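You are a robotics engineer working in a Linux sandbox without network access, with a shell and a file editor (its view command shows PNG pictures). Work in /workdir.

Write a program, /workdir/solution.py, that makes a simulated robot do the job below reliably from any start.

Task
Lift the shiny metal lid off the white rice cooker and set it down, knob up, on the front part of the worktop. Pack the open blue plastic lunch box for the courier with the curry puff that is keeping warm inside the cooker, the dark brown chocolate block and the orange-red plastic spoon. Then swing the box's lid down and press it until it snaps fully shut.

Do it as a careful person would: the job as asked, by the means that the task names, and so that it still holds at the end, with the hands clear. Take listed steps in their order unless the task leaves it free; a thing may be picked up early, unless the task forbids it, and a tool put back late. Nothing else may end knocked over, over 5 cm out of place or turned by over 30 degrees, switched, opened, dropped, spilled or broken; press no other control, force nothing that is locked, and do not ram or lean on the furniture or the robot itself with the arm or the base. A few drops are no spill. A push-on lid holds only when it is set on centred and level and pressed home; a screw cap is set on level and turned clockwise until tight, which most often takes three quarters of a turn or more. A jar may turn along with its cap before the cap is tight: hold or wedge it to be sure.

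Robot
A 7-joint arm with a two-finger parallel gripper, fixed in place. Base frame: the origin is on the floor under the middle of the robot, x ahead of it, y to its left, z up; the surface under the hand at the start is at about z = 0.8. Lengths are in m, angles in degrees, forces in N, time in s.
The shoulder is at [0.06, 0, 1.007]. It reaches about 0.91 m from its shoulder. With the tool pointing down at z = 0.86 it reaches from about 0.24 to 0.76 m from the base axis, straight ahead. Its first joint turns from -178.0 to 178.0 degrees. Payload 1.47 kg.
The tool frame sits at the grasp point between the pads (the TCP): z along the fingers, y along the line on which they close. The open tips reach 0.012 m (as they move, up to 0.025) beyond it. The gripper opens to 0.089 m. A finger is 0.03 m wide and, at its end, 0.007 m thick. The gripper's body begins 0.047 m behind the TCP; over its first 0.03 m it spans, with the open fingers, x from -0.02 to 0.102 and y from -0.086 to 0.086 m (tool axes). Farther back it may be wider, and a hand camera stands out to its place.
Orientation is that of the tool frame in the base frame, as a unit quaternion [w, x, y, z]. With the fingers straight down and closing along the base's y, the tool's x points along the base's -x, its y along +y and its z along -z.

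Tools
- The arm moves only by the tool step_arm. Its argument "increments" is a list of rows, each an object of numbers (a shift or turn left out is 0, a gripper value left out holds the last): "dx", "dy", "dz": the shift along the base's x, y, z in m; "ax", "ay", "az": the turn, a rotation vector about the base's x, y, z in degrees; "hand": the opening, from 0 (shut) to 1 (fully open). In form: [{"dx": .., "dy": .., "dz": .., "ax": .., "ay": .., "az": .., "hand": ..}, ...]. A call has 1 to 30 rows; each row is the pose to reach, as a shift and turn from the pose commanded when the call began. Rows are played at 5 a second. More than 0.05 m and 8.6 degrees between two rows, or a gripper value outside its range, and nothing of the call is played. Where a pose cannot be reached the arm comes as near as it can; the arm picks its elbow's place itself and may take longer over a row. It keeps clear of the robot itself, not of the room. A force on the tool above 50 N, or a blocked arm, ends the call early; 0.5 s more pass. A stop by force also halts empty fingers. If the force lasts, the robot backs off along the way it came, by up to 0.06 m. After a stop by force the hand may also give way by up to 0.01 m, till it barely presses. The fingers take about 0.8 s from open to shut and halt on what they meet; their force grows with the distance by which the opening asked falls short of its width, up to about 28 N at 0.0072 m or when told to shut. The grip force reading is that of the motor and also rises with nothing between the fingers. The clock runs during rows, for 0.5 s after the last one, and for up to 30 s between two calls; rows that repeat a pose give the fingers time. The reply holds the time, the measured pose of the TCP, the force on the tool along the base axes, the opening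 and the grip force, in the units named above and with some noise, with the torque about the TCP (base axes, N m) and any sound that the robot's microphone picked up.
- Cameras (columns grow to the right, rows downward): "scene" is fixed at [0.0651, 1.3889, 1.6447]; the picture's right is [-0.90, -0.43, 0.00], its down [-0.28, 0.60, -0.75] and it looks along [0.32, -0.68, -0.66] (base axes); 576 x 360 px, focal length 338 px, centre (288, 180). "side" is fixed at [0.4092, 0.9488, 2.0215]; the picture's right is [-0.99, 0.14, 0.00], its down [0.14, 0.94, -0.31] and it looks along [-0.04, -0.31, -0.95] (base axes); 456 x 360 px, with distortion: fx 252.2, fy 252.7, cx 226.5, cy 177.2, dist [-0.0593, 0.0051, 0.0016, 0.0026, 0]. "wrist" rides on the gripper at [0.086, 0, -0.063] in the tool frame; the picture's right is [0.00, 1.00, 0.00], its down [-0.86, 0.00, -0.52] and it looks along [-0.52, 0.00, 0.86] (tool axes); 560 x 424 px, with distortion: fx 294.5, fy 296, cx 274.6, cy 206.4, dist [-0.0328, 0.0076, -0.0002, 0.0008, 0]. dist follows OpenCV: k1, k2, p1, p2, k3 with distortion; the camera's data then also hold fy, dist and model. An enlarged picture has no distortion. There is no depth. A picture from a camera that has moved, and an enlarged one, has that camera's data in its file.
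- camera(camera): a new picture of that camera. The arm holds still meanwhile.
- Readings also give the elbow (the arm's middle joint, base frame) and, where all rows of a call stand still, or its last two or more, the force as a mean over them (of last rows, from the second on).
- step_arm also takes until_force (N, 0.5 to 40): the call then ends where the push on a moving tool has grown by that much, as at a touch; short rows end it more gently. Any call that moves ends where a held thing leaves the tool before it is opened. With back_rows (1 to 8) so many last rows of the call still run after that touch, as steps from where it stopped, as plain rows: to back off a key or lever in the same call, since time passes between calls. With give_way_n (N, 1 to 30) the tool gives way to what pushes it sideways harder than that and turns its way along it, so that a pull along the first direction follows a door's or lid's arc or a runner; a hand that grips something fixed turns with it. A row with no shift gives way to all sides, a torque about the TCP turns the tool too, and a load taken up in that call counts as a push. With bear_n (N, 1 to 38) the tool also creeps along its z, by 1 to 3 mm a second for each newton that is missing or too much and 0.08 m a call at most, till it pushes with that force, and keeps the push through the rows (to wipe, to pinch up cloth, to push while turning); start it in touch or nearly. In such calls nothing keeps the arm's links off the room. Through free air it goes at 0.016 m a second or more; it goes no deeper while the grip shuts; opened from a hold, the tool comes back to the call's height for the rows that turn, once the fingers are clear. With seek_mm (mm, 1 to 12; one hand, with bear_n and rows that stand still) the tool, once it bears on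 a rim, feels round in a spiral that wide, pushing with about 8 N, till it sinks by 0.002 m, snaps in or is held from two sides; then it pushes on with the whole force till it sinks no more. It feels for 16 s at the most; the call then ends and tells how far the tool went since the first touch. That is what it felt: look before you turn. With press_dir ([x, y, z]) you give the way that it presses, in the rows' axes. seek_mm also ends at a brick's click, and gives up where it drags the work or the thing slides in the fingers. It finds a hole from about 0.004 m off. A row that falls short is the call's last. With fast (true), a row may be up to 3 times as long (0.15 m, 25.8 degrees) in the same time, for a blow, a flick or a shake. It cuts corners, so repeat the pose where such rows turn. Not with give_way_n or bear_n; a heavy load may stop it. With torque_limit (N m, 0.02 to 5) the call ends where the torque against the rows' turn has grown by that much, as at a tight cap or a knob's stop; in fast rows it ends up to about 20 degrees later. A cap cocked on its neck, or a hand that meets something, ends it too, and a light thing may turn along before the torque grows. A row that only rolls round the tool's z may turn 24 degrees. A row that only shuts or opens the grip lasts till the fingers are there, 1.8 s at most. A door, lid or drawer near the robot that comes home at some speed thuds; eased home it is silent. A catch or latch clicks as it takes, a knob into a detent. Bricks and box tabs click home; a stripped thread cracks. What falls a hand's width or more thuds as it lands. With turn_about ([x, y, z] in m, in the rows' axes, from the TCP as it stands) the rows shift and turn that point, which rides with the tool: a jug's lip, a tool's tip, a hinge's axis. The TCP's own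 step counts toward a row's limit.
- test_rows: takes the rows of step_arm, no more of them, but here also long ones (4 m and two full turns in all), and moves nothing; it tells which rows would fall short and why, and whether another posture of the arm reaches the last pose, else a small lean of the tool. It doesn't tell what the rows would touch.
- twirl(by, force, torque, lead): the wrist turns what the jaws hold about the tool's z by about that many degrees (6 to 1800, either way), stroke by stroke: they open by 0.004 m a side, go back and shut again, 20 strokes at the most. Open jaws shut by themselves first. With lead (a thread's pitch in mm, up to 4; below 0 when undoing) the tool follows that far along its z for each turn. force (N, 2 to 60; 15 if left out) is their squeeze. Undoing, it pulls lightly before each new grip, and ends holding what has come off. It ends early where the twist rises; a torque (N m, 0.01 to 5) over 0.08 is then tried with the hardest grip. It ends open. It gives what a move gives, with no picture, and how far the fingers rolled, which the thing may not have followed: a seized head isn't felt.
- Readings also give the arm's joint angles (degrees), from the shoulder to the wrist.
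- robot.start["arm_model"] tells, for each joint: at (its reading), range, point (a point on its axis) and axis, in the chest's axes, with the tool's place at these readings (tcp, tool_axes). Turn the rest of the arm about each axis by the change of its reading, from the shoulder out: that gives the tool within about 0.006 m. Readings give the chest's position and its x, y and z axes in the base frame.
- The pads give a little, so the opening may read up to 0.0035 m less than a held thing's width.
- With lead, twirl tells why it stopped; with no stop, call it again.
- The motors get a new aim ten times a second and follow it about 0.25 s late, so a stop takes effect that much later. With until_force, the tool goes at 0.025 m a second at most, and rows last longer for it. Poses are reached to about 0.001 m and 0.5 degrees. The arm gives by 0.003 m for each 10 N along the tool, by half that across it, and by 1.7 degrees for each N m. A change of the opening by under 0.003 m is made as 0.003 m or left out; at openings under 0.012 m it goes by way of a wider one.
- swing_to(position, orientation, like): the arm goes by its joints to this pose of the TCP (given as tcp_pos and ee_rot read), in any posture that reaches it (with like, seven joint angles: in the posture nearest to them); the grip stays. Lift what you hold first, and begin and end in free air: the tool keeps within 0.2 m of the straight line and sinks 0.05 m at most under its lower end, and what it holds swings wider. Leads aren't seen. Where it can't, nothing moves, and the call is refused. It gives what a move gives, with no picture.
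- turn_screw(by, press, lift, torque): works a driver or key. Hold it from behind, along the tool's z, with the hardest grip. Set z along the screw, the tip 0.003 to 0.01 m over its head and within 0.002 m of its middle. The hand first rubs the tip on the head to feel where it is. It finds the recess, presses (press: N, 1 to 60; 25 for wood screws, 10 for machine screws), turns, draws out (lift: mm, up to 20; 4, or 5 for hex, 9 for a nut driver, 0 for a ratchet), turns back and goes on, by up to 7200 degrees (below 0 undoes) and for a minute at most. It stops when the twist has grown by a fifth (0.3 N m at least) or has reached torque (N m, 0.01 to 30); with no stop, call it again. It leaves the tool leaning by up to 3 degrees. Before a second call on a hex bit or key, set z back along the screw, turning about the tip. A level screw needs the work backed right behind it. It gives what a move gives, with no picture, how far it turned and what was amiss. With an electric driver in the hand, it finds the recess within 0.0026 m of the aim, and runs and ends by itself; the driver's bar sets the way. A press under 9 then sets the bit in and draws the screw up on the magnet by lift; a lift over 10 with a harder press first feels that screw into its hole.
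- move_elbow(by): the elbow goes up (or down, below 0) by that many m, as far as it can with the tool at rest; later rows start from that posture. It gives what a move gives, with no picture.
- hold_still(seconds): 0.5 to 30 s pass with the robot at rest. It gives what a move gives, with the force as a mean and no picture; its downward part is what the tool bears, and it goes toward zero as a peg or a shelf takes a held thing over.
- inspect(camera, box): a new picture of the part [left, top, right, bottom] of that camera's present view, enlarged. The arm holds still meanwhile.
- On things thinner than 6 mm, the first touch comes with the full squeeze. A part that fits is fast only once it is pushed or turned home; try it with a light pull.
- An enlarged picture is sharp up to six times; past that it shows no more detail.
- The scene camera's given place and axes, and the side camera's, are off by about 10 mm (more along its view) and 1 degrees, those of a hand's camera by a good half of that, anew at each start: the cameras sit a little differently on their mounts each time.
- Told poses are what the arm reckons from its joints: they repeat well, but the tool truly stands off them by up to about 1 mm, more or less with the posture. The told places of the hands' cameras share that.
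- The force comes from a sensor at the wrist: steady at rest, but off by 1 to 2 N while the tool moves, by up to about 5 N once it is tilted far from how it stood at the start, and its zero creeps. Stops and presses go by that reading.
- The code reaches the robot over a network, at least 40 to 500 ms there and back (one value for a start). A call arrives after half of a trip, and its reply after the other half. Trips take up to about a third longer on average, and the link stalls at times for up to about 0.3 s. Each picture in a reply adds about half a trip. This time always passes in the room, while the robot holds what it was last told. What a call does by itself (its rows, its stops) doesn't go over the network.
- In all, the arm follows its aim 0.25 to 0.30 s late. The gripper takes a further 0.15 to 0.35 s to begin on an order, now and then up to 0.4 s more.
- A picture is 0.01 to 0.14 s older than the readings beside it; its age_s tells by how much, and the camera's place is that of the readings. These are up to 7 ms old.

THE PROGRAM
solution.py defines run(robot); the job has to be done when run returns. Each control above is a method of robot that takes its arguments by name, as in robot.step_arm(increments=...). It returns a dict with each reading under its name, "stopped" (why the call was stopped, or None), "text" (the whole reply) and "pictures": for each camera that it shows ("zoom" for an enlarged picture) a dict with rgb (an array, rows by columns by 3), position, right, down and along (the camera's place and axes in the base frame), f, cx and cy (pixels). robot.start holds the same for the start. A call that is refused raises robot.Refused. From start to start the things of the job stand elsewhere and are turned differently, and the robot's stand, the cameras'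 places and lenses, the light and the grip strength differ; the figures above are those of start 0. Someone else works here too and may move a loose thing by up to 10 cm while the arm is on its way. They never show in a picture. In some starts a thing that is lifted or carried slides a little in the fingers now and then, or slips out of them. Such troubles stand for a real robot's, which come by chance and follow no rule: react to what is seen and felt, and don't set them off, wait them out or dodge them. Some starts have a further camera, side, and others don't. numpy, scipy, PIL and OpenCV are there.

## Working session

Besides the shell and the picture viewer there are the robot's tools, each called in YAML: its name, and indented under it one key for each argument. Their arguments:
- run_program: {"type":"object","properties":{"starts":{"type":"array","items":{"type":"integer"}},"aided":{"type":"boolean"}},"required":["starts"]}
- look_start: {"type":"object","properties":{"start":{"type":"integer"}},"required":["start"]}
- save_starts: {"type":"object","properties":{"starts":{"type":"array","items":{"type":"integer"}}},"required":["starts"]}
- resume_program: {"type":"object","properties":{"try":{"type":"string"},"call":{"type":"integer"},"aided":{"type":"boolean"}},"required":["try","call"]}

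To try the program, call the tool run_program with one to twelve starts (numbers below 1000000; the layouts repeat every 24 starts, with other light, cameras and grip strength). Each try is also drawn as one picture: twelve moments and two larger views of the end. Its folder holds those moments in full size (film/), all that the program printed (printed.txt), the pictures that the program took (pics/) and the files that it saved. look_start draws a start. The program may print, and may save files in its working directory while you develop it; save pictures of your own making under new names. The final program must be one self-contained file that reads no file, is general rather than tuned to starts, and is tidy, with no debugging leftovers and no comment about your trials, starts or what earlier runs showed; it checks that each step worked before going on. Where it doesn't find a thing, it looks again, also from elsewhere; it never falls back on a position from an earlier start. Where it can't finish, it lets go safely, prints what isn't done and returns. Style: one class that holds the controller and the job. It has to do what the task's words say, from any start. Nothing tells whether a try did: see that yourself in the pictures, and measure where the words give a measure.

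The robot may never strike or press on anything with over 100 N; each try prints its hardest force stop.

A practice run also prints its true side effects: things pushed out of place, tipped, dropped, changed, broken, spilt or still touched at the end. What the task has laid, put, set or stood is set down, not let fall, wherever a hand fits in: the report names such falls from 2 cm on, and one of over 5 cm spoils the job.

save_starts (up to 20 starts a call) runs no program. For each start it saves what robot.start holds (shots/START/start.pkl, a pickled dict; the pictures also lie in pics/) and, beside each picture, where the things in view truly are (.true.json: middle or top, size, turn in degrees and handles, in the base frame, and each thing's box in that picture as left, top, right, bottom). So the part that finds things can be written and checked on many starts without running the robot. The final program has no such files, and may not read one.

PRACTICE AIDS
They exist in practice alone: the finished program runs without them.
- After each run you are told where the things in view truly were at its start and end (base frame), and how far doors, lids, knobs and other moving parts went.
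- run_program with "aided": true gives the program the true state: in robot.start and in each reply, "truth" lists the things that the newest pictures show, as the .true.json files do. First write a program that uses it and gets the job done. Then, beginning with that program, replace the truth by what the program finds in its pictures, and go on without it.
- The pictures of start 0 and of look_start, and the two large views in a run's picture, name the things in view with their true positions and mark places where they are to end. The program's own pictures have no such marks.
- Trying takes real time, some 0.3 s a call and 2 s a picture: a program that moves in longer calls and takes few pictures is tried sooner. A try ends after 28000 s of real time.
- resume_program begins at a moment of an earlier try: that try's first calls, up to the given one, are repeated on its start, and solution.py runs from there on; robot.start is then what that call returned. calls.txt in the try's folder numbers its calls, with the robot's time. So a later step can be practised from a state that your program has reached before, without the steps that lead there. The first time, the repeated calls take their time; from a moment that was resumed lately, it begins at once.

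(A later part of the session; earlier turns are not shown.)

run_program:
  starts: [100,102,104,105,108,109,110,112,113,114,115,116]

```text
start 100: the program ran to its end; ended at 350 s after 139 calls; force stops 0; side effects: none; picture: runs/026_start100/film.png
truly, at the start (base frame, m): rice cooker lid middle [0.69, 0.245, 0.982], turned -135.0 degrees; worktop top [0.4, 0.58, 0.8], turned 180.0 degrees; lunch box top [0.369, 0.251, 0.804], turned 158.0 degrees; chocolate block middle [0.56, 0.466, 0.81], turned -108.0 degrees; soup spoon middle [0.282, 0.578, 0.803], turned 61.0 degrees; lunch box lid middle [0.328, 0.147, 0.91], turned to 105.0 degrees (shut 0.0, open 105.0); mixer whisk middle [0.547, 0.0, 1.078], turned to -0.0 degrees (shut 0.0, open 360.0); lunch box middle [0.369, 0.251, 0.821], turned 158.0 degrees
truly, at the end (base frame, m): rice cooker lid middle [0.42, 0.706, 0.828], turned -72.0 degrees; worktop top [0.4, 0.58, 0.8], turned 180.0 degrees; lunch box top [0.369, 0.251, 0.804], turned 158.0 degrees; chocolate block middle [0.329, 0.29, 0.814], turned -37.0 degrees; soup spoon middle [0.358, 0.227, 0.807], turned -22.0 degrees; lunch box lid middle [0.37, 0.254, 0.867], turned to -0.0 degrees (shut 0.0, open 105.0); lunch box middle [0.369, 0.251, 0.821], turned 158.0 degrees; cook lever middle [0.598, 0.337, 0.871], turned to -0.0 degrees (shut 0.0, open 16.0); mixer whisk middle [0.547, 0.0, 1.078], turned to -0.0 degrees (shut 0.0, open 360.0); rice cooker pot middle [0.69, 0.245, 0.899], turned -135.0 degrees; rice cooker middle [0.687, 0.248, 0.875], turned -135.0 degrees; canister lid middle [0.735, 0.44, 1.045], turned 180.0 degrees; green canister middle [0.735, 0.44, 0.92], turned 180.0 degrees; rice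 cooker cord middle [0.686, 0.128, 0.812]; mango middle [0.634, 0.583, 0.837], turned 165.0 degrees; mango middle [0.626, 0.626, 0.888], turned -160.0 degrees
truly, parts that move: lunch box lid turns from 0 (shut) to 105 (open) degrees: 105 at the start, -0 to 105 on the way, -0 at the end; mixer whisk turns from 0 (shut) to 360 (open) degrees: -0 at the start, -0 to -0 on the way, -0 at the end; water temperature dial turns from 0 (shut) to 240 (open) degrees: 0 at the start, 0 to 0 on the way, 0 at the end; mixer head turns from 0 (shut) to 52 (open) degrees: 52 at the start, 52 to 52 on the way, 52 at the end; cook lever turns from 0 (shut) to 16 (open) degrees: -0 at the start, -0 to -0 on the way, -0 at the end; pot cupboard right door turns from 0 (shut) to 92 (open) degrees: 0 at the start, 0 to 0 on the way, 0 at the end; pot cupboard left door turns from 0 (shut) to 92 (open) degrees: 0 at the start, 0 to 0 on the way, 0 at the end; cutlery unit top drawer slides from 0 (shut) to 380 (open) mm: 0 at the start, 0 to 0 on the way, 0 at the end
pack: lost the spoon
The lunch box is packed and shut.
kn=14 li=9 grcu=15 pacu=0 grch=0 pach=0 grsp=0 pasp=0 grsp=0 pasp=0 sw=0 cpu 38 t 350

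start 102: the program ran to its end; ended at 339 s after 157 calls; force stops 0; side effects: none; picture: runs/026_start102/film.png
truly, at the start (base frame, m): rice cooker lid middle [0.69, -0.155, 0.982], turned -135.0 degrees; worktop top [0.4, 0.18, 0.8], turned 180.0 degrees; lunch box top [0.368, -0.279, 0.804], turned -71.0 degrees; chocolate block middle [0.368, 0.083, 0.81], turned -78.0 degrees; soup spoon middle [0.342, 0.207, 0.803], turned 159.0 degrees; lunch box lid middle [0.474, -0.243, 0.91], turned to 105.0 degrees (shut 0.0, open 105.0); canister lid middle [0.735, 0.04, 1.045], turned 180.0 degrees
truly, at the end (base frame, m): rice cooker lid middle [0.4, 0.4, 0.828], turned -89.0 degrees; worktop top [0.4, 0.18, 0.8], turned 180.0 degrees; lunch box top [0.37, -0.281, 0.804], turned -71.0 degrees; soup spoon middle [0.397, -0.273, 0.807], turned -71.0 degrees; lunch box lid middle [0.367, -0.282, 0.867], turned to -0.0 degrees (shut 0.0, open 105.0); lunch box middle [0.37, -0.281, 0.821], turned -71.0 degrees; mixer whisk middle [0.547, -0.4, 1.078], turned to -0.0 degrees (shut 0.0, open 360.0); water temperature dial middle [0.355, -0.64, 1.165], turned to 0.0 degrees (shut 0.0, open 240.0); cook lever middle [0.598, -0.063, 0.871], turned to -0.0 degrees (shut 0.0, open 16.0); rice cooker pot middle [0.69, -0.155, 0.899], turned -135.0 degrees; mixer head middle [0.729, -0.4, 1.142], turned to 52.0 degrees (shut 0.0, open 52.0); rice cooker cord middle [0.686, -0.272, 0.812]; rice cooker middle [0.687, -0.152, 0.875], turned -135.0 degrees; stand mixer middle [0.65, -0.4, 0.924], turned -90.0 degrees
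truly, parts that move: lunch box lid turns from 0 (shut) to 105 (open) degrees: 105 at the start, -0 to 105 on the way, -0 at the end; mixer whisk turns from 0 (shut) to 360 (open) degrees: -0 at the start, -0 to -0 on the way, -0 at the end; cook lever turns from 0 (shut) to 16 (open) degrees: -0 at the start, -0 to -0 on the way, -0 at the end; mixer head turns from 0 (shut) to 52 (open) degrees: 52 at the start, 52 to 52 on the way, 52 at the end; water temperature dial turns from 0 (shut) to 240 (open) degrees: 0 at the start, 0 to 0 on the way, 0 at the end
pack: missed the chocolate
pack: stopped in row 5: the held thing left the tool; the commanded pose is now the measured one
The lunch box is packed and shut.
kn=6 li=6 grcu=11 pacu=0 grch=0 grch=0 grch=0 pach=0 grsp=0 pasp=0 grsp=0 pasp=0 sw=0 cpu 40 t 339

start 104: the program ran to its end; ended at 324 s after 151 calls; force stops 0; side effects: none; picture: runs/026_start104/film.png
truly, at the start (base frame, m): rice cooker lid middle [0.69, 0.195, 0.982], turned -135.0 degrees; worktop top [0.4, 0.53, 0.8], turned 180.0 degrees; lunch box top [0.368, 0.102, 0.804], turned 7.0 degrees; chocolate block middle [0.432, 0.362, 0.81], turned -73.0 degrees; soup spoon middle [0.447, 0.541, 0.803], turned 84.0 degrees; lunch box lid middle [0.355, 0.213, 0.91], turned to 105.0 degrees (shut 0.0, open 105.0); mixer whisk middle [0.547, -0.05, 1.078], turned to -0.0 degrees (shut 0.0, open 360.0); dispenser tap middle [0.402, -0.29, 1.231], turned to 0.0 degrees (shut 0.0, open 60.0); water temperature dial middle [0.355, -0.29, 1.165], turned to 0.0 degrees (shut 0.0, open 240.0); mixer head middle [0.729, -0.05, 1.142], turned to 52.0 degrees (shut 0.0, open 52.0); lunch box middle [0.368, 0.102, 0.821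], turned 7.0 degrees
truly, at the end (base frame, m): rice cooker lid middle [0.348, 0.737, 0.828], turned -84.0 degrees; worktop top [0.4, 0.53, 0.8], turned 180.0 degrees; lunch box top [0.37, 0.103, 0.804], turned 7.0 degrees; chocolate block middle [0.324, 0.076, 0.814], turned 133.0 degrees; soup spoon middle [0.368, 0.13, 0.807], turned 7.0 degrees; lunch box lid middle [0.371, 0.1, 0.867], turned to -0.0 degrees (shut 0.0, open 105.0); mixer whisk middle [0.547, -0.05, 1.078], turned to -0.0 degrees (shut 0.0, open 360.0); lunch box middle [0.37, 0.103, 0.821], turned 7.0 degrees; water temperature dial middle [0.355, -0.29, 1.165], turned to 0.0 degrees (shut 0.0, open 240.0); cook lever middle [0.598, 0.287, 0.871], turned to -0.0 degrees (shut 0.0, open 16.0); mixer head middle [0.729, -0.05, 1.142], turned to 52.0 degrees (shut 0.0, open 52.0); rice cooker pot middle [0.69, 0.195, 0.899], turned -135.0 degrees; dispenser tap middle [0.402, -0.29, 1.231], turned to 0.0 degrees (shut 0.0, open 60.0); rice cooker cord middle [0.686, 0.078, 0.812]; rice cooker middle [0.687, 0.198, 0.875], turned -135.0 degrees; stand mixer middle [0.65, -0.05, 0.924], turned -90.0 degrees
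truly, parts that move: lunch box lid turns from 0 (shut) to 105 (open) degrees: 105 at the start, -0 to 105 on the way, -0 at the end; mixer whisk turns from 0 (shut) to 360 (open) degrees: -0 at the start, -0 to -0 on the way, -0 at the end; dispenser tap turns from 0 (shut) to 60 (open) degrees: 0 at the start, 0 to 0 on the way, 0 at the end; water temperature dial turns from 0 (shut) to 240 (open) degrees: 0 at the start, 0 to 0 on the way, 0 at the end; mixer head turns from 0 (shut) to 52 (open) degrees: 52 at the start, 52 to 52 on the way, 52 at the end; cook lever turns from 0 (shut) to 16 (open) degrees: -0 at the start, -0 to -0 on the way, -0 at the end; pot cupboard left door turns from 0 (shut) to 92 (open) degrees: 0 at the start, 0 to 0 on the way, 0 at the end; cutlery unit top drawer slides from 0 (shut) to 380 (open) mm: 0 at the start, 0 to 0 on the way, 0 at the end
move_lid: stopped in row 4: the held thing left the tool; the commanded pose is now the measured one
pack: stopped in row 9: the held thing left the tool; the commanded pose is now the measured one
The lunch box is packed and shut.
kn=12 kn=11 li=8 grcu=10 pacu=0 grch=0 pach=0 grsp=0 pasp=1 grsp=0 pasp=0 sw=0 cpu 41 t 324

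start 105: the program ran to its end; ended at 301 s after 136 calls; force stops 0; side effects: curry puff broken; picture: runs/026_start105/film.png
truly, at the start (base frame, m): rice cooker lid middle [0.69, 0.245, 0.982], turned -135.0 degrees; worktop top [0.4, 0.58, 0.8], turned 180.0 degrees; lunch box top [0.306, 0.241, 0.804], turned 87.0 degrees; chocolate block middle [0.538, 0.481, 0.81], turned 0.0 degrees; soup spoon middle [0.397, 0.575, 0.803], turned -43.0 degrees; lunch box lid middle [0.194, 0.246, 0.91], turned to 105.0 degrees (shut 0.0, open 105.0); lunch box middle [0.306, 0.241, 0.821], turned 87.0 degrees
truly, at the end (base frame, m): rice cooker lid middle [0.339, 0.745, 0.828], turned -66.0 degrees; worktop top [0.4, 0.58, 0.8], turned 180.0 degrees; lunch box top [0.306, 0.241, 0.804], turned 87.0 degrees; chocolate block middle [0.323, 0.19, 0.814], turned -64.0 degrees; soup spoon middle [0.277, 0.244, 0.807], turned 89.0 degrees; lunch box lid middle [0.309, 0.241, 0.867], turned to -0.0 degrees (shut 0.0, open 105.0); lunch box middle [0.306, 0.241, 0.821], turned 87.0 degrees; mixer whisk middle [0.547, 0.0, 1.078], turned to -0.0 degrees (shut 0.0, open 360.0); cook lever middle [0.598, 0.337, 0.871], turned to -0.0 degrees (shut 0.0, open 16.0); rice cooker pot middle [0.69, 0.245, 0.899], turned -135.0 degrees; rice cooker middle [0.687, 0.248, 0.875], turned -135.0 degrees; rice cooker cord middle [0.686, 0.129, 0.812]; canister lid middle [0.735, 0.44, 1.045], turned 180.0 degrees
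truly, parts that move: lunch box lid turns from 0 (shut) to 105 (open) degrees: 105 at the start, -0 to 105 on the way, -0 at the end; mixer whisk turns from 0 (shut) to 360 (open) degrees: -0 at the start, -0 to -0 on the way, -0 at the end; water temperature dial turns from 0 (shut) to 240 (open) degrees: 0 at the start, 0 to 0 on the way, 0 at the end; cook lever turns from 0 (shut) to 16 (open) degrees: -0 at the start, -0 to -0 on the way, -0 at the end; mixer head turns from 0 (shut) to 52 (open) degrees: 52 at the start, 52 to 52 on the way, 52 at the end
pack: stopped in row 12: the held thing left the tool; the commanded pose is now the measured one
The lunch box is packed and shut.
kn=21 li=16 grcu=16 pacu=0 grcu=2 grcu=0 pacu=0 grch=2 pach=0 grsp=0 pasp=1 sw=0 cpu 38 t 301

start 108: the program ran to its end; ended at 274 s after 123 calls; force stops 0; side effects: none; picture: runs/026_start108/film.png
truly, at the start (base frame, m): rice cooker lid middle [0.69, 0.245, 0.982], turned -135.0 degrees; worktop top [0.4, 0.58, 0.8], turned 180.0 degrees; lunch box top [0.352, 0.385, 0.804], turned 113.0 degrees; chocolate block middle [0.272, 0.562, 0.81], turned 41.0 degrees; soup spoon middle [0.398, 0.64, 0.803], turned -146.0 degrees; lunch box lid middle [0.249, 0.342, 0.91], turned to 105.0 degrees (shut 0.0, open 105.0); lunch box middle [0.352, 0.385, 0.821], turned 113.0 degrees
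truly, at the end (base frame, m): rice cooker lid middle [0.405, 0.135, 0.828], turned -70.0 degrees; worktop top [0.4, 0.58, 0.8], turned 180.0 degrees; lunch box top [0.352, 0.385, 0.804], turned 113.0 degrees; chocolate block middle [0.353, 0.441, 0.814], turned -43.0 degrees; soup spoon middle [0.328, 0.375, 0.807], turned 106.0 degrees; lunch box lid middle [0.355, 0.386, 0.867], turned to -0.0 degrees (shut 0.0, open 105.0); lunch box middle [0.352, 0.385, 0.821], turned 113.0 degrees; cook lever middle [0.598, 0.337, 0.871], turned to -0.0 degrees (shut 0.0, open 16.0); canister lid middle [0.735, 0.44, 1.045], turned 180.0 degrees; mango middle [0.621, 0.626, 0.888], turned -160.0 degrees; mango middle [0.629, 0.584, 0.837], turned 165.0 degrees; green canister middle [0.735, 0.44, 0.92], turned 180.0 degrees; rice cooker pot middle [0.69, 0.245, 0.899], turned -135.0 degrees; rice cooker middle [0.687, 0.248, 0.875], turned -135.0 degrees; mango middle [0.587, 0.679, 0.842], turned -92.0 degrees; blue basin middle [0.625, 0.655, 0.849], turned 180.0 degrees
truly, parts that move: lunch box lid turns from 0 (shut) to 105 (open) degrees: 105 at the start, -0 to 105 on the way, -0 at the end; mixer whisk turns from 0 (shut) to 360 (open) degrees: -0 at the start, -0 to -0 on the way, -0 at the end; cook lever turns from 0 (shut) to 16 (open) degrees: -0 at the start, -0 to -0 on the way, -0 at the end; mixer head turns from 0 (shut) to 52 (open) degrees: 52 at the start, 52 to 52 on the way, 52 at the end; water temperature dial turns from 0 (shut) to 240 (open) degrees: 0 at the start, 0 to 0 on the way, 0 at the end; dispenser tap turns from 0 (shut) to 60 (open) degrees: 0 at the start, 0 to 0 on the way, 0 at the end; pot cupboard left door turns from 0 (shut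) to 92 (open) degrees: 0 at the start, 0 to 0 on the way, 0 at the end; pot cupboard right door turns from 0 (shut) to 92 (open) degrees: 0 at the start, 0 to 0 on the way, 0 at the end
The lunch box is packed and shut.
kn=11 li=7 grcu=15 pacu=0 grch=0 pach=0 grsp=0 pasp=0 sw=0 cpu 32 t 274

start 109: the program ran to its end; ended at 275 s after 122 calls; force stops 0; side effects: none; picture: runs/026_start109/film.png
truly, at the start (base frame, m): rice cooker lid middle [0.69, 0.295, 0.982], turned -135.0 degrees; worktop top [0.4, 0.63, 0.8], turned 180.0 degrees; lunch box top [0.284, 0.119, 0.804], turned -83.0 degrees; chocolate block middle [0.244, 0.491, 0.81], turned 94.0 degrees; soup spoon middle [0.265, 0.382, 0.803], turned 131.0 degrees; lunch box lid middle [0.395, 0.132, 0.91], turned to 105.0 degrees (shut 0.0, open 105.0)
truly, at the end (base frame, m): rice cooker lid middle [0.408, 0.715, 0.828], turned -76.0 degrees; worktop top [0.4, 0.63, 0.8], turned 180.0 degrees; lunch box top [0.287, 0.12, 0.804], turned -84.0 degrees; chocolate block middle [0.271, 0.067, 0.814], turned -40.0 degrees; soup spoon middle [0.314, 0.123, 0.807], turned 97.0 degrees; lunch box lid middle [0.284, 0.119, 0.867], turned to -0.0 degrees (shut 0.0, open 105.0); lunch box middle [0.287, 0.12, 0.821], turned -84.0 degrees; mixer whisk middle [0.547, 0.05, 1.078], turned to -0.0 degrees (shut 0.0, open 360.0); water temperature dial middle [0.355, -0.19, 1.165], turned to 0.0 degrees (shut 0.0, open 240.0); dispenser tap middle [0.402, -0.19, 1.231], turned to 0.0 degrees (shut 0.0, open 60.0)
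truly, parts that move: lunch box lid turns from 0 (shut) to 105 (open) degrees: 105 at the start, -0 to 105 on the way, -0 at the end; mixer whisk turns from 0 (shut) to 360 (open) degrees: -0 at the start, -0 to -0 on the way, -0 at the end; dispenser tap turns from 0 (shut) to 60 (open) degrees: 0 at the start, 0 to 0 on the way, 0 at the end; water temperature dial turns from 0 (shut) to 240 (open) degrees: 0 at the start, 0 to 0 on the way, 0 at the end; mixer head turns from 0 (shut) to 52 (open) degrees: 52 at the start, 52 to 52 on the way, 52 at the end; cook lever turns from 0 (shut) to 16 (open) degrees: -0 at the start, -0 to -0 on the way, -0 at the end; cutlery unit top drawer slides from 0 (shut) to 380 (open) mm: 0 at the start, 0 to 0 on the way, 0 at the end; pot cupboard right door turns from 0 (shut) to 92 (open) degrees: 0 at the start, 0 to 0 on the way, 0 at the end
The lunch box is packed and shut.
kn=6 li=1 grcu=16 pacu=0 grch=0 pach=0 grsp=0 pasp=0 sw=1 cpu 29 t 274

start 110: the program ran to its end; ended at 269 s after 122 calls; force stops 0; side effects: none; picture: runs/026_start110/film.png
truly, at the start (base frame, m): rice cooker lid middle [0.696, -0.35, 0.982], turned 180.0 degrees; worktop top [0.728, 0.092, 0.8], turned 135.0 degrees; lunch box top [0.345, -0.123, 0.804], turned -137.0 degrees; chocolate block middle [0.52, -0.222, 0.81], turned 30.0 degrees; soup spoon middle [0.542, 0.023, 0.803], turned -176.0 degrees; lunch box lid middle [0.422, -0.205, 0.91], turned to 105.0 degrees (shut 0.0, open 105.0); lunch box middle [0.345, -0.123, 0.821], turned -137.0 degrees; mixer whisk middle [0.422, -0.422, 1.078], turned to -0.0 degrees (shut 0.0, open 360.0); cook lever middle [0.696, -0.22, 0.871], turned to -0.0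 degrees (shut 0.0, open 16.0)
truly, at the end (base frame, m): rice cooker lid middle [0.78, 0.129, 0.828], turned -102.0 degrees; worktop top [0.728, 0.092, 0.8], turned 135.0 degrees; lunch box top [0.347, -0.124, 0.804], turned -137.0 degrees; chocolate block middle [0.371, -0.073, 0.814], turned 117.0 degrees; soup spoon middle [0.365, -0.144, 0.807], turned -137.0 degrees; lunch box lid middle [0.345, -0.122, 0.867], turned to -0.0 degrees (shut 0.0, open 105.0); lunch box middle [0.347, -0.124, 0.821], turned -137.0 degrees; mixer whisk middle [0.422, -0.422, 1.078], turned to -0.0 degrees (shut 0.0, open 360.0); water temperature dial middle [0.117, -0.456, 1.165], turned to 0.0 degrees (shut 0.0, open 240.0); cook lever middle [0.696, -0.22, 0.871], turned to -0.0 degrees (shut 0.0, open 16.0)
truly, parts that move: lunch box lid turns from 0 (shut) to 105 (open) degrees: 105 at the start, -0 to 105 on the way, -0 at the end; mixer whisk turns from 0 (shut) to 360 (open) degrees: -0 at the start, -0 to -0 on the way, -0 at the end; cook lever turns from 0 (shut) to 16 (open) degrees: -0 at the start, -0 to -0 on the way, -0 at the end; water temperature dial turns from 0 (shut) to 240 (open) degrees: 0 at the start, 0 to 0 on the way, 0 at the end; dispenser tap turns from 0 (shut) to 60 (open) degrees: 0 at the start, 0 to 0 on the way, 0 at the end; mixer head turns from 0 (shut) to 52 (open) degrees: 52 at the start, 52 to 52 on the way, 52 at the end; mixer speed dial turns from 0 (shut) to 120 (open) degrees: 0 at the start, 0 to 0 on the way, 0 at the end; pot cupboard right door turns from 0 (shut) to 92 (open) degrees: 0 at the start, 0 to 0 on the way, 0 at the end
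The lunch box is packed and shut.
kn=5 li=1 grcu=13 pacu=0 grch=33 pach=0 grsp=0 pasp=0 sw=0 cpu 31 t 269

start 112: the program ran to its end; ended at 277 s after 122 calls; force stops 0; side effects: none; picture: runs/026_start112/film.png
truly, at the start (base frame, m): rice cooker lid middle [0.74, 0.245, 0.982], turned -135.0 degrees; worktop top [0.45, 0.58, 0.8], turned 180.0 degrees; lunch box top [0.424, 0.32, 0.804], turned 163.0 degrees; chocolate block middle [0.396, 0.546, 0.81], turned 161.0 degrees; soup spoon middle [0.394, 0.468, 0.803], turned -166.0 degrees; lunch box lid middle [0.392, 0.213, 0.91], turned to 105.0 degrees (shut 0.0, open 105.0); mixer whisk middle [0.597, 0.0, 1.078], turned to -0.0 degrees (shut 0.0, open 360.0); water temperature dial middle [0.405, -0.24, 1.165], turned to 0.0 degrees (shut 0.0, open 240.0); dispenser tap middle [0.452, -0.24, 1.231], turned to 0.0 degrees (shut 0.0, open 60.0); mixer head middle [0.779, 0.0, 1.142], turned to 52.0 degrees (shut 0.0, open 52.0); mixer bowl middle [0.741, -0.255, 1.293], turned -120.0 degrees
truly, at the end (base frame, m): rice cooker lid middle [0.444, 0.695, 0.828], turned -74.0 degrees; worktop top [0.45, 0.58, 0.8], turned 180.0 degrees; lunch box top [0.424, 0.32, 0.804], turned 163.0 degrees; chocolate block middle [0.477, 0.327, 0.814], turned -88.0 degrees; soup spoon middle [0.416, 0.294, 0.807], turned 164.0 degrees; lunch box lid middle [0.425, 0.322, 0.867], turned to -0.0 degrees (shut 0.0, open 105.0); lunch box middle [0.424, 0.32, 0.821], turned 163.0 degrees; cook lever middle [0.648, 0.337, 0.871], turned to -0.0 degrees (shut 0.0, open 16.0); canister lid middle [0.785, 0.44, 1.045], turned 180.0 degrees; rice cooker pot middle [0.74, 0.245, 0.899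], turned -135.0 degrees; rice cooker middle [0.737, 0.248, 0.875], turned -135.0 degrees; green canister middle [0.785, 0.44, 0.92], turned 180.0 degrees; mango middle [0.671, 0.626, 0.888], turned -160.0 degrees; mango middle [0.679, 0.584, 0.837], turned 165.0 degrees; mixer whisk middle [0.597, 0.0, 1.078], turned to -0.0 degrees (shut 0.0, open 360.0); mango middle [0.637, 0.679, 0.842], turned -92.0 degrees
truly, parts that move: lunch box lid turns from 0 (shut) to 105 (open) degrees: 105 at the start, -0 to 105 on the way, -0 at the end; mixer whisk turns from 0 (shut) to 360 (open) degrees: -0 at the start, -0 to -0 on the way, -0 at the end; water temperature dial turns from 0 (shut) to 240 (open) degrees: 0 at the start, 0 to 0 on the way, 0 at the end; dispenser tap turns from 0 (shut) to 60 (open) degrees: 0 at the start, 0 to 0 on the way, 0 at the end; mixer head turns from 0 (shut) to 52 (open) degrees: 52 at the start, 52 to 52 on the way, 52 at the end; cook lever turns from 0 (shut) to 16 (open) degrees: -0 at the start, -0 to -0 on the way, -0 at the end; pot cupboard left door turns from 0 (shut) to 92 (open) degrees: 0 at the start, 0 to 0 on the way, 0 at the end; pot cupboard right door turns from 0 (shut) to 92 (open) degrees: 0 at the start, 0 to 0 on the way, 0 at the end
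The lunch box is packed and shut.
kn=11 li=7 grcu=12 pacu=0 grch=0 pach=0 grsp=0 pasp=0 sw=0 cpu 33 t 277

start 113: the program ran to its end; ended at 232 s after 118 calls; force stops 0; side effects: none; picture: runs/026_start113/film.png
truly, at the start (base frame, m): rice cooker lid middle [0.732, -0.315, 0.982], turned 180.0 degrees; worktop top [0.764, 0.127, 0.8], turned 135.0 degrees; lunch box top [0.517, 0.013, 0.804], turned -103.0 degrees; chocolate block middle [0.71, -0.034, 0.81], turned 164.0 degrees; soup spoon middle [0.723, 0.135, 0.803], turned -82.0 degrees; lunch box lid middle [0.626, -0.012, 0.91], turned to 105.0 degrees (shut 0.0, open 105.0); mixer whisk middle [0.457, -0.387, 1.078], turned to -0.0 degrees (shut 0.0, open 360.0); water temperature dial middle [0.152, -0.421, 1.165], turned to 0.0 degrees (shut 0.0, open 240.0); mixer head middle [0.586, -0.516, 1.142], turned to 52.0 degrees (shut 0.0, open 52.0); dispenser tap middle [0.185, -0.454, 1.231], turned to 0.0 degrees (shut 0.0, open 60.0); lunch box middle [0.517, 0.013, 0.821], turned -103.0 degrees; cook lever middle [0.732, -0.185, 0.871], turned to -0.0 degrees (shut 0.0, open 16.0); rice cooker pot middle [0.732, -0.315, 0.899], turned 180.0 degrees; stand mixer middle [0.53, -0.46, 0.924], turned -135.0 degrees; almond drop bottle middle [0.765, -0.486, 1.16], turned -170.0 degrees; rice cooker middle [0.732, -0.31, 0.875], turned 180.0 degrees
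truly, at the end (base frame, m): rice cooker lid middle [0.839, 0.18, 0.87], turned -143.0 degrees; worktop top [0.764, 0.127, 0.8], turned 135.0 degrees; curry puff middle [0.725, -0.321, 0.853], turned 135.0 degrees; lunch box top [0.517, 0.013, 0.804], turned -103.0 degrees; chocolate block middle [0.71, -0.034, 0.81], turned 164.0 degrees; soup spoon middle [0.723, 0.135, 0.803], turned -82.0 degrees; lunch box lid middle [0.626, -0.012, 0.91], turned to 105.0 degrees (shut 0.0, open 105.0); mixer whisk middle [0.457, -0.387, 1.078], turned to -0.0 degrees (shut 0.0, open 360.0); water temperature dial middle [0.152, -0.421, 1.165], turned to 0.0 degrees (shut 0.0, open 240.0); dispenser tap middle [0.185, -0.454, 1.231], turned to 0.0 degrees (shut 0.0, open 60.0); mixer head middle [0.586, -0.516, 1.142], turned to 52.0 degrees (shut 0.0, open 52.0); stand mixer middle [0.53, -0.46, 0.924], turned -135.0 degrees; mixer bowl middle [0.379, -0.669, 1.293], turned -165.0 degrees
truly, parts that move: lunch box lid turns from 0 (shut) to 105 (open) degrees: 105 at the start, 105 to 105 on the way, 105 at the end; mixer whisk turns from 0 (shut) to 360 (open) degrees: -0 at the start, -0 to -0 on the way, -0 at the end; water temperature dial turns from 0 (shut) to 240 (open) degrees: 0 at the start, 0 to 0 on the way, 0 at the end; mixer head turns from 0 (shut) to 52 (open) degrees: 52 at the start, 52 to 52 on the way, 52 at the end; dispenser tap turns from 0 (shut) to 60 (open) degrees: 0 at the start, 0 to 0 on the way, 0 at the end; cook lever turns from 0 (shut) to 16 (open) degrees: -0 at the start, -0 to -0 on the way, -0 at the end
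move_lid: found no footing for the lid
move_lid: found no footing for the lid
move_lid: found no footing for the lid
move_lid: found no footing for the lid
move_lid: found no footing for the lid
move_lid: cannot find the lid
move_lid: cannot find the lid
move_lid: cannot find the lid
Giving up: cannot find the lid
Not done: set the cooker's lid down, pack the curry puff, pack the chocolate, pack the spoon, shut the box
kn=5 li=1 li=1 li=1 li=1 li=1 cpu 20 t 232

start 114: the program ran to its end; ended at 259 s after 113 calls; force stops 0; side effects: none; picture: runs/026_start114/film.png
truly, at the start (base frame, m): rice cooker lid middle [0.69, 0.245, 0.982], turned -135.0 degrees; worktop top [0.4, 0.58, 0.8], turned 180.0 degrees; lunch box top [0.288, 0.332, 0.804], turned 102.0 degrees; chocolate block middle [0.409, 0.658, 0.81], turned 62.0 degrees; soup spoon middle [0.283, 0.653, 0.803], turned -42.0 degrees; lunch box lid middle [0.179, 0.309, 0.91], turned to 105.0 degrees (shut 0.0, open 105.0); mixer whisk middle [0.547, 0.0, 1.078], turned to -0.0 degrees (shut 0.0, open 360.0); water temperature dial middle [0.355, -0.24, 1.165], turned to 0.0 degrees (shut 0.0, open 240.0); dispenser tap middle [0.402, -0.24, 1.231], turned to 0.0 degrees (shut 0.0, open 60.0); mixer head middle [0.729, 0.0, 1.142], turned to 52.0 degrees (shut 0.0, open 52.0); lunch box middle [0.288, 0.332, 0.821], turned 102.0 degrees
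truly, at the end (base frame, m): rice cooker lid middle [0.46, 0.455, 0.828], turned -88.0 degrees; worktop top [0.4, 0.58, 0.8], turned 180.0 degrees; lunch box top [0.288, 0.333, 0.804], turned 102.0 degrees; chocolate block middle [0.318, 0.287, 0.814], turned -64.0 degrees; soup spoon middle [0.261, 0.326, 0.807], turned -71.0 degrees; lunch box lid middle [0.291, 0.333, 0.867], turned to -0.0 degrees (shut 0.0, open 105.0); lunch box middle [0.288, 0.333, 0.821], turned 102.0 degrees; cook lever middle [0.598, 0.337, 0.871], turned to -0.0 degrees (shut 0.0, open 16.0); rice cooker pot middle [0.69, 0.245, 0.899], turned -135.0 degrees; mixer whisk middle [0.547, 0.0, 1.078], turned to -0.0 degrees (shut 0.0, open 360.0); rice cooker middle [0.687, 0.248, 0.875], turned -135.0 degrees; canister lid middle [0.735, 0.44, 1.045], turned 180.0 degrees; green canister middle [0.735, 0.44, 0.92], turned 180.0 degrees; mango middle [0.629, 0.584, 0.837], turned 165.0 degrees; mango middle [0.62, 0.627, 0.888], turned -160.0 degrees
truly, parts that move: lunch box lid turns from 0 (shut) to 105 (open) degrees: 105 at the start, -0 to 105 on the way, -0 at the end; mixer whisk turns from 0 (shut) to 360 (open) degrees: -0 at the start, -0 to -0 on the way, -0 at the end; water temperature dial turns from 0 (shut) to 240 (open) degrees: 0 at the start, 0 to 0 on the way, 0 at the end; dispenser tap turns from 0 (shut) to 60 (open) degrees: 0 at the start, 0 to 0 on the way, 0 at the end; mixer head turns from 0 (shut) to 52 (open) degrees: 52 at the start, 52 to 52 on the way, 52 at the end; cook lever turns from 0 (shut) to 16 (open) degrees: -0 at the start, -0 to -0 on the way, -0 at the end; pot cupboard right door turns from 0 (shut) to 92 (open) degrees: 0 at the start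, 0 to 0 on the way, 0 at the end; pot cupboard left door turns from 0 (shut) to 92 (open) degrees: 0 at the start, 0 to 0 on the way, 0 at the end
The lunch box is packed and shut.
kn=9 li=8 grcu=12 pacu=0 grch=1 pach=0 grsp=0 pasp=0 sw=0 cpu 31 t 259

start 115: the program ran to its end; ended at 240 s after 114 calls; force stops 0; side effects: none; picture: runs/026_start115/film.png
truly, at the start (base frame, m): rice cooker lid middle [0.69, 0.195, 0.982], turned -135.0 degrees; worktop top [0.4, 0.53, 0.8], turned 180.0 degrees; lunch box top [0.339, 0.187, 0.804], turned -162.0 degrees; chocolate block middle [0.394, 0.529, 0.81], turned -100.0 degrees; soup spoon middle [0.291, 0.351, 0.803], turned 19.0 degrees; lunch box lid middle [0.373, 0.081, 0.91], turned to 105.0 degrees (shut 0.0, open 105.0); mixer whisk middle [0.547, -0.05, 1.078], turned to -0.0 degrees (shut 0.0, open 360.0); lunch box middle [0.339, 0.187, 0.821], turned -162.0 degrees; cook lever middle [0.598, 0.287, 0.871], turned to -0.0 degrees (shut 0.0, open 16.0); canister lid middle [0.735, 0.39, 1.045], turned 180.0 degrees; rice cooker pot middle [0.69, 0.195, 0.899], turned -135.0 degrees; rice cooker middle [0.687, 0.198, 0.875], turned -135.0 degrees
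truly, at the end (base frame, m): rice cooker lid middle [0.375, 0.732, 0.828], turned -65.0 degrees; worktop top [0.4, 0.53, 0.8], turned 180.0 degrees; lunch box top [0.339, 0.188, 0.804], turned -162.0 degrees; chocolate block middle [0.379, 0.223, 0.814], turned 141.0 degrees; soup spoon middle [0.365, 0.165, 0.807], turned 21.0 degrees; lunch box lid middle [0.339, 0.19, 0.867], turned to -0.0 degrees (shut 0.0, open 105.0); lunch box middle [0.339, 0.188, 0.821], turned -162.0 degrees; cook lever middle [0.598, 0.287, 0.871], turned to -0.0 degrees (shut 0.0, open 16.0); mixer whisk middle [0.547, -0.05, 1.078], turned to -0.0 degrees (shut 0.0, open 360.0); rice cooker pot middle [0.69, 0.195, 0.899], turned -135.0 degrees; rice cooker middle [0.687, 0.198, 0.875], turned -135.0 degrees; canister lid middle [0.735, 0.39, 1.045], turned 180.0 degrees
truly, parts that move: lunch box lid turns from 0 (shut) to 105 (open) degrees: 105 at the start, -0 to 105 on the way, -0 at the end; mixer whisk turns from 0 (shut) to 360 (open) degrees: -0 at the start, -0 to -0 on the way, -0 at the end; cook lever turns from 0 (shut) to 16 (open) degrees: -0 at the start, -0 to -0 on the way, -0 at the end; mixer head turns from 0 (shut) to 52 (open) degrees: 52 at the start, 52 to 52 on the way, 52 at the end; dispenser tap turns from 0 (shut) to 60 (open) degrees: 0 at the start, 0 to 0 on the way, 0 at the end; water temperature dial turns from 0 (shut) to 240 (open) degrees: 0 at the start, 0 to 0 on the way, 0 at the end; pot cupboard left door turns from 0 (shut) to 92 (open) degrees: 0 at the start, 0 to 0 on the way, 0 at the end; pot cupboard right door turns from 0 (shut) to 92 (open) degrees: 0 at the start, 0 to 0 on the way, 0 at the end
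The lunch box is packed and shut.
kn=9 li=5 grcu=11 pacu=1 grch=0 pach=0 grsp=0 pasp=3 sw=0 cpu 30 t 240

start 116: the program ran to its end; ended at 282 s after 126 calls; force stops 0; side effects: none; picture: runs/026_start116/film.png
truly, at the start (base frame, m): rice cooker lid middle [0.74, 0.245, 0.982], turned -135.0 degrees; worktop top [0.45, 0.58, 0.8], turned 180.0 degrees; lunch box top [0.381, 0.059, 0.804], turned 37.0 degrees; chocolate block middle [0.528, 0.479, 0.81], turned 18.0 degrees; soup spoon middle [0.341, 0.48, 0.803], turned 76.0 degrees; lunch box lid middle [0.314, 0.149, 0.91], turned to 105.0 degrees (shut 0.0, open 105.0); mixer whisk middle [0.597, 0.0, 1.078], turned to -0.0 degrees (shut 0.0, open 360.0); water temperature dial middle [0.405, -0.24, 1.165], turned to 0.0 degrees (shut 0.0, open 240.0); mixer head middle [0.779, 0.0, 1.142], turned to 52.0 degrees (shut 0.0, open 52.0); lunch box middle [0.381, 0.059, 0.821], turned 37.0 degrees; stand mixer middle [0.7, 0.0, 0.924], turned -90.0 degrees; mixer speed dial middle [0.805, -0.079, 0.93], turned to 0.0 degrees (shut 0.0, open 120.0); rice cooker pot middle [0.74, 0.245, 0.899], turned -135.0 degrees; rice cooker cord middle [0.736, 0.128, 0.812]; cook lever middle [0.648, 0.337, 0.871], turned to -0.0 degrees (shut 0.0, open 16.0); mixer bowl middle [0.741, -0.255, 1.293], turned -120.0 degrees
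truly, at the end (base frame, m): rice cooker lid middle [0.45, 0.695, 0.828], turned -74.0 degrees; worktop top [0.45, 0.58, 0.8], turned 180.0 degrees; lunch box top [0.382, 0.059, 0.804], turned 37.0 degrees; chocolate block middle [0.434, 0.071, 0.814], turned 76.0 degrees; soup spoon middle [0.366, 0.08, 0.807], turned -143.0 degrees; lunch box lid middle [0.383, 0.057, 0.867], turned to -0.0 degrees (shut 0.0, open 105.0); mixer whisk middle [0.597, 0.0, 1.078], turned to -0.0 degrees (shut 0.0, open 360.0); lunch box middle [0.382, 0.059, 0.821], turned 37.0 degrees; dispenser tap middle [0.452, -0.24, 1.231], turned to 0.0 degrees (shut 0.0, open 60.0); mixer head middle [0.779, 0.0, 1.142], turned to 52.0 degrees (shut 0.0, open 52.0); stand mixer middle [0.7, 0.0, 0.924], turned -90.0 degrees; rice cooker cord middle [0.736, 0.128, 0.812]; rice cooker pot middle [0.74, 0.245, 0.899], turned -135.0 degrees; cook lever middle [0.648, 0.337, 0.871], turned to -0.0 degrees (shut 0.0, open 16.0); rice cooker middle [0.737, 0.248, 0.875], turned -135.0 degrees
truly, parts that move: lunch box lid turns from 0 (shut) to 105 (open) degrees: 105 at the start, -0 to 105 on the way, -0 at the end; mixer whisk turns from 0 (shut) to 360 (open) degrees: -0 at the start, -0 to -0 on the way, -0 at the end; water temperature dial turns from 0 (shut) to 240 (open) degrees: 0 at the start, 0 to 0 on the way, 0 at the end; mixer head turns from 0 (shut) to 52 (open) degrees: 52 at the start, 52 to 52 on the way, 52 at the end; mixer speed dial turns from 0 (shut) to 120 (open) degrees: 0 at the start, 0 to 0 on the way, 0 at the end; cook lever turns from 0 (shut) to 16 (open) degrees: -0 at the start, -0 to -0 on the way, -0 at the end; pot cupboard left door turns from 0 (shut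) to 92 (open) degrees: 0 at the start, 0 to 0 on the way, 0 at the end; cutlery unit top drawer slides from 0 (shut) to 380 (open) mm: 0 at the start, 0 to 0 on the way, 0 at the end
The lunch box is packed and shut.
kn=6 li=2 grcu=12 pacu=0 grch=0 pach=0 grsp=0 pasp=0 sw=0 cpu 31 t 282
```

```bash
cd /workdir; grep -E "SURVEY" runs/026_start113/log.txt | cut -c1-400; grep -m1 -A42 "SEEN lid" runs/026_start113/log.txt | tail -32 | cut -c1-150; echo; grep -B14 -A12 "RECOVER" runs/026_start105/log.txt | cut -c1-170; grep "SEEN" runs/026_start102/log.txt | tail -5
```

```text
SURVEY [-0.6  5.6 -5.1] [ 0.11 -0.    0.18] [-0.04099202 -0.3528881 ] -45 0.28 {'box': ([0.516, 0.013, 0.8], 257), 'cooker': ([0.731, -0.314, 0.954], 0), 'lid': ([0.731, -0.314, 0.954], 0)}
  t39 [0.7045, -0.2887, 1.0576] F [-0.1, -0.4, 0.1] w 0.0707 0.0 [-16, 23, -6, 84, -16, 41, 32] 
PIC 8 spot lid
SEEN lid [ 0.732 -0.314  0.954] 0 0 score 0.97 shown 1.00  d 1 0.3s
  t43 [0.7277, -0.3094, 1.0111] F [-0.5, -0.5, 0.3] w 0.0707 0.0 [-17, 31, -6, 80, -15, 38, 33] 
  t45 [0.7276, -0.3092, 1.0122] F [0.2, -0.7, 2.1] w 0.0353 27.6 [-17, 31, -6, 80, -15, 38, 32] 
  t47 [0.7277, -0.309, 1.0406] F [-0.1, -0.5, -1.5] w 0.0353 28.1 [-17, 30, -6, 76, -14, 42, 31] 
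  t48 [0.6922, -0.2738, 1.0407] F [0.0, -0.7, -1.2] w 0.0353 27.7 [-14, 20, -7, 91, -17, 38, 36] 
PLAN plan_lid_spot cost 1.5 [0.819 0.176 0.858] r 0.78 yaw,lean [-20. -12. -32.] 0.3s
  t53 [0.5425, -0.1289, 1.0669] F [-0.2, -0.7, -1.7] w 0.0353 28.2 [-6, -17, -3, 130, -24, 38, 41] 
  t56 [0.5974, 0.1237, 1.0655] F [0.0, -0.4, -1.7] w 0.0353 27.7 [6, -7, 9, 121, -19, 36, 36] 
  t60 [0.817, 0.177, 0.9148] F [-2.9, 0.9, -1.0] w 0.035 27.8 [12, 45, 4, 71, -28, 33, 41] 
TRAVEL 0.7s lid
  t61 [0.8187, 0.1771, 0.9156] F [-3.8, 1.9, -0.4] w 0.035 27.8 [11, 46, 5, 70, -28, 33, 41] 
  t63 [0.8186, 0.1774, 0.9088] F [-2.2, 1.0, -2.7] w 0.035 27.5 [11, 46, 4, 71, -28, 33, 41] stopped in row 4: touch
  t64 [0.8192, 0.177, 0.9095] F [-1.3, 1.7, -1.6] w 0.035 28.1 [11, 46, 5, 70, -28, 33, 40] stopped in row 2: touch
  t65 [0.8185, 0.1753, 0.9144] F [-2.2, 2.2, -2.3] w 0.035 27.9 [11, 46, 4, 71, -28, 33, 41] 
RECOVER RuntimeError: found no footing for the lid
  t67 [0.8185, 0.1751, 0.9144] F [-1.9, 2.1, -2.5] w 0.035 28.4 [11, 45, 4, 71, -28, 33, 41] 
PLAN plan_lid_spot cost 1.5 [0.819 0.176 0.858] r 0.78 yaw,lean [-20. -12. -32.] 0.3s
  t70 [0.8188, 0.1756, 0.9154] F [-2.1, 0.6, -2.7] w 0.035 28.1 [12, 46, 4, 70, -28, 34, 41] 
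TRAVEL 0.4s lid
  t71 [0.819, 0.1755, 0.916] F [-1.1, 0.4, -2.0] w 0.035 27.8 [11, 46, 5, 70, -28, 34, 40] 
  t72 [0.819, 0.1751, 0.9038] F [-0.7, -0.5, -1.9] w 0.035 28.1 [12, 46, 4, 71, -28, 32, 41] stopped in row 4: touch
  t74 [0.8192, 0.1757, 0.901] F [-0.2, 0.0, -1.7] w 0.035 28.1 [12, 47, 3, 71, -28, 32, 41] stopped in row 3: touch
  t75 [0.8183, 0.1755, 0.9168] F [-0.3, -0.1, -1.3] w 0.035 27.7 [11, 45, 4, 71, -27, 33, 40] 
RECOVER RuntimeError: found no footing for the lid
  t77 [0.8183, 0.176, 0.916] F [-0.3, -0.3, -1.5] w 0.035 27.6 [11, 45, 4, 71, -27, 33, 40] 
PLAN plan_lid_spot cost 1.5 [0.819 0.176 0.858] r 0.78 yaw,lean [-20. -12. -32.] 0.3s
  t79 [0.8183, 0.1759, 0.9153] F [-0.4, -0.1, -1.5] w 0.035 28.6 [11, 46, 4, 70, -27, 34, 40] 
TRAVEL 0.4s lid
  t81 [0.8185, 0.1758, 0.915] F [-0.3, -0.6, -1.6] w 0.035 27.5 [12, 45, 4, 71, -28, 33, 41] 
  t83 [0.8187, 0.1772, 0.8988] F [-1.2, -0.2, -0.2] w 0.035 28.0 [12, 47, 3, 72, -28, 31, 42] stopped in row 6: touch

SEEN curry puff [0.6885 0.2356 0.842 ] 180 0 score 0.92 shown 1.00  d 2 0.1s
  t94 [0.6778, 0.2431, 0.9267] F [-0.1, 0.0, -0.3] w 0.058 0.1 [26, 33, -2, 80, -10, 57, 35] 
PIC 12 spot curry puff
SEEN curry puff [0.6866 0.235  0.842 ] 180 0 score 0.87 shown 1.00  d 2 0.1s
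  t98 [0.6882, 0.2377, 0.8732] F [0.1, -0.1, -0.2] w 0.058 0.0 [25, 38, -3, 81, -10, 52, 34] 
  t99 [0.6882, 0.2378, 0.8735] F [0.3, 0.2, 0.4] w 0.0436 3.0 [25, 38, -3, 81, -10, 52, 34] 
  t100 [0.6882, 0.2377, 0.8735] F [0.2, 0.1, 0.5] w 0.0436 2.9 [25, 38, -3, 81, -10, 52, 34] 
  t101 [0.6881, 0.2377, 0.8733] F [0.1, -0.2, -0.1] w 0.0468 0.0 [25, 38, -3, 81, -10, 52, 34] 
  t104 [0.6882, 0.2377, 0.8738] F [0.5, -0.2, 2.0] w 0.0425 6.0 [25, 38, -3, 81, -10, 52, 35] 
  t105 [0.6881, 0.2377, 0.8738] F [0.6, -0.2, 2.3] w 0.0425 6.4 [25, 38, -3, 81, -10, 52, 35] 
  t106 [0.6858, 0.2384, 0.8853] F [0.0, -0.2, -0.5] w 0.0425 6.2 [26, 37, -3, 81, -10, 53, 34] 
PLAN plan_packing curry puff cost 0.0 [0.322 0.279 0.836] r 0.38 yaw,lean [ 43.   5. -13.] 1.4s
  t110 [0.6627, 0.2501, 0.9896] F [0.2, 0.1, -0.6] w 0.0412 3.7 [27, 29, -2, 76, -10, 66, 34] 
  t113 [0.4795, 0.2935, 0.9221] F [0.1, 0.0, -0.3] w 0.04 0.1 [27, 3, 7, 123, -3, 42, -5] stopped in row 12: the held thing left the tool heard: thud
RECOVER RuntimeError: stopped in row 12: the held thing left the tool; the commanded pose is now the measured one
  t115 [0.4797, 0.2937, 0.9221] F [0.2, 0.2, -0.2] w 0.04 0.0 [27, 3, 7, 123, -3, 41, -5] 
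  t116 [0.4781, 0.2926, 0.93] F [0.0, 0.2, -0.2] w 0.0403 0.0 [27, 2, 8, 123, -3, 43, -5] 
  t118 [0.4781, 0.2926, 0.9298] F [0.0, -0.1, -0.1] w 0.0887 0.2 [27, 2, 8, 123, -3, 43, -5] 
PLAN plan_view cost 0.0 [0.429 0.256 1.042] r 0.45 yaw,lean [  0.   0. -20.] 0.1s
  t121 [0.4289, 0.2561, 1.0418] F [0.0, 0.2, -0.4] w 0.0887 0.0 [26, -20, 7, 131, 3, 49, -3] 
TRAVEL 0.2s None
PIC 13 spot curry puff
SEEN curry puff [0.4988 0.2915 0.8   ] 222 0 score 0.81 shown 1.00 None 0.1s
PLAN plan_grasp curry puff cost 2.2 [0.489 0.284 0.829] r 0.51 yaw,lean [  6.   1. -14.] 2.1s
  t126 [0.4669, 0.2684, 0.9359] F [0.2, 0.0, -0.3] w 0.0887 0.0 [26, -3, 6, 130, 2, 38, -8] 
TRAVEL 0.1s None
  t128 [0.4669, 0.2684, 0.9361] F [0.2, -0.1, -0.3] w 0.058 0.0 [26, -3, 6, 130, 2, 38, -8] 
SEEN box [ 0.3682 -0.2799  0.8   ] 289 105 score 0.98 shown 0.75  d 1 0.2s
SEEN curry puff [ 0.3624 -0.321   0.804 ] 105 0 score 0.87 shown 1.00  d 2 0.1s
SEEN chocolate [ 0.3338 -0.2404  0.804 ] 49 0 score 0.94 shown 1.00  d 1 0.0s
SEEN spoon [ 0.3951 -0.2727  0.804 ] -71 0 score 0.95 shown 1.00  d 1 0.1s
SEEN box [ 0.3694 -0.2811  0.8   ] 289 3 score 0.96 shown 0.97  d 2 0.2s
```

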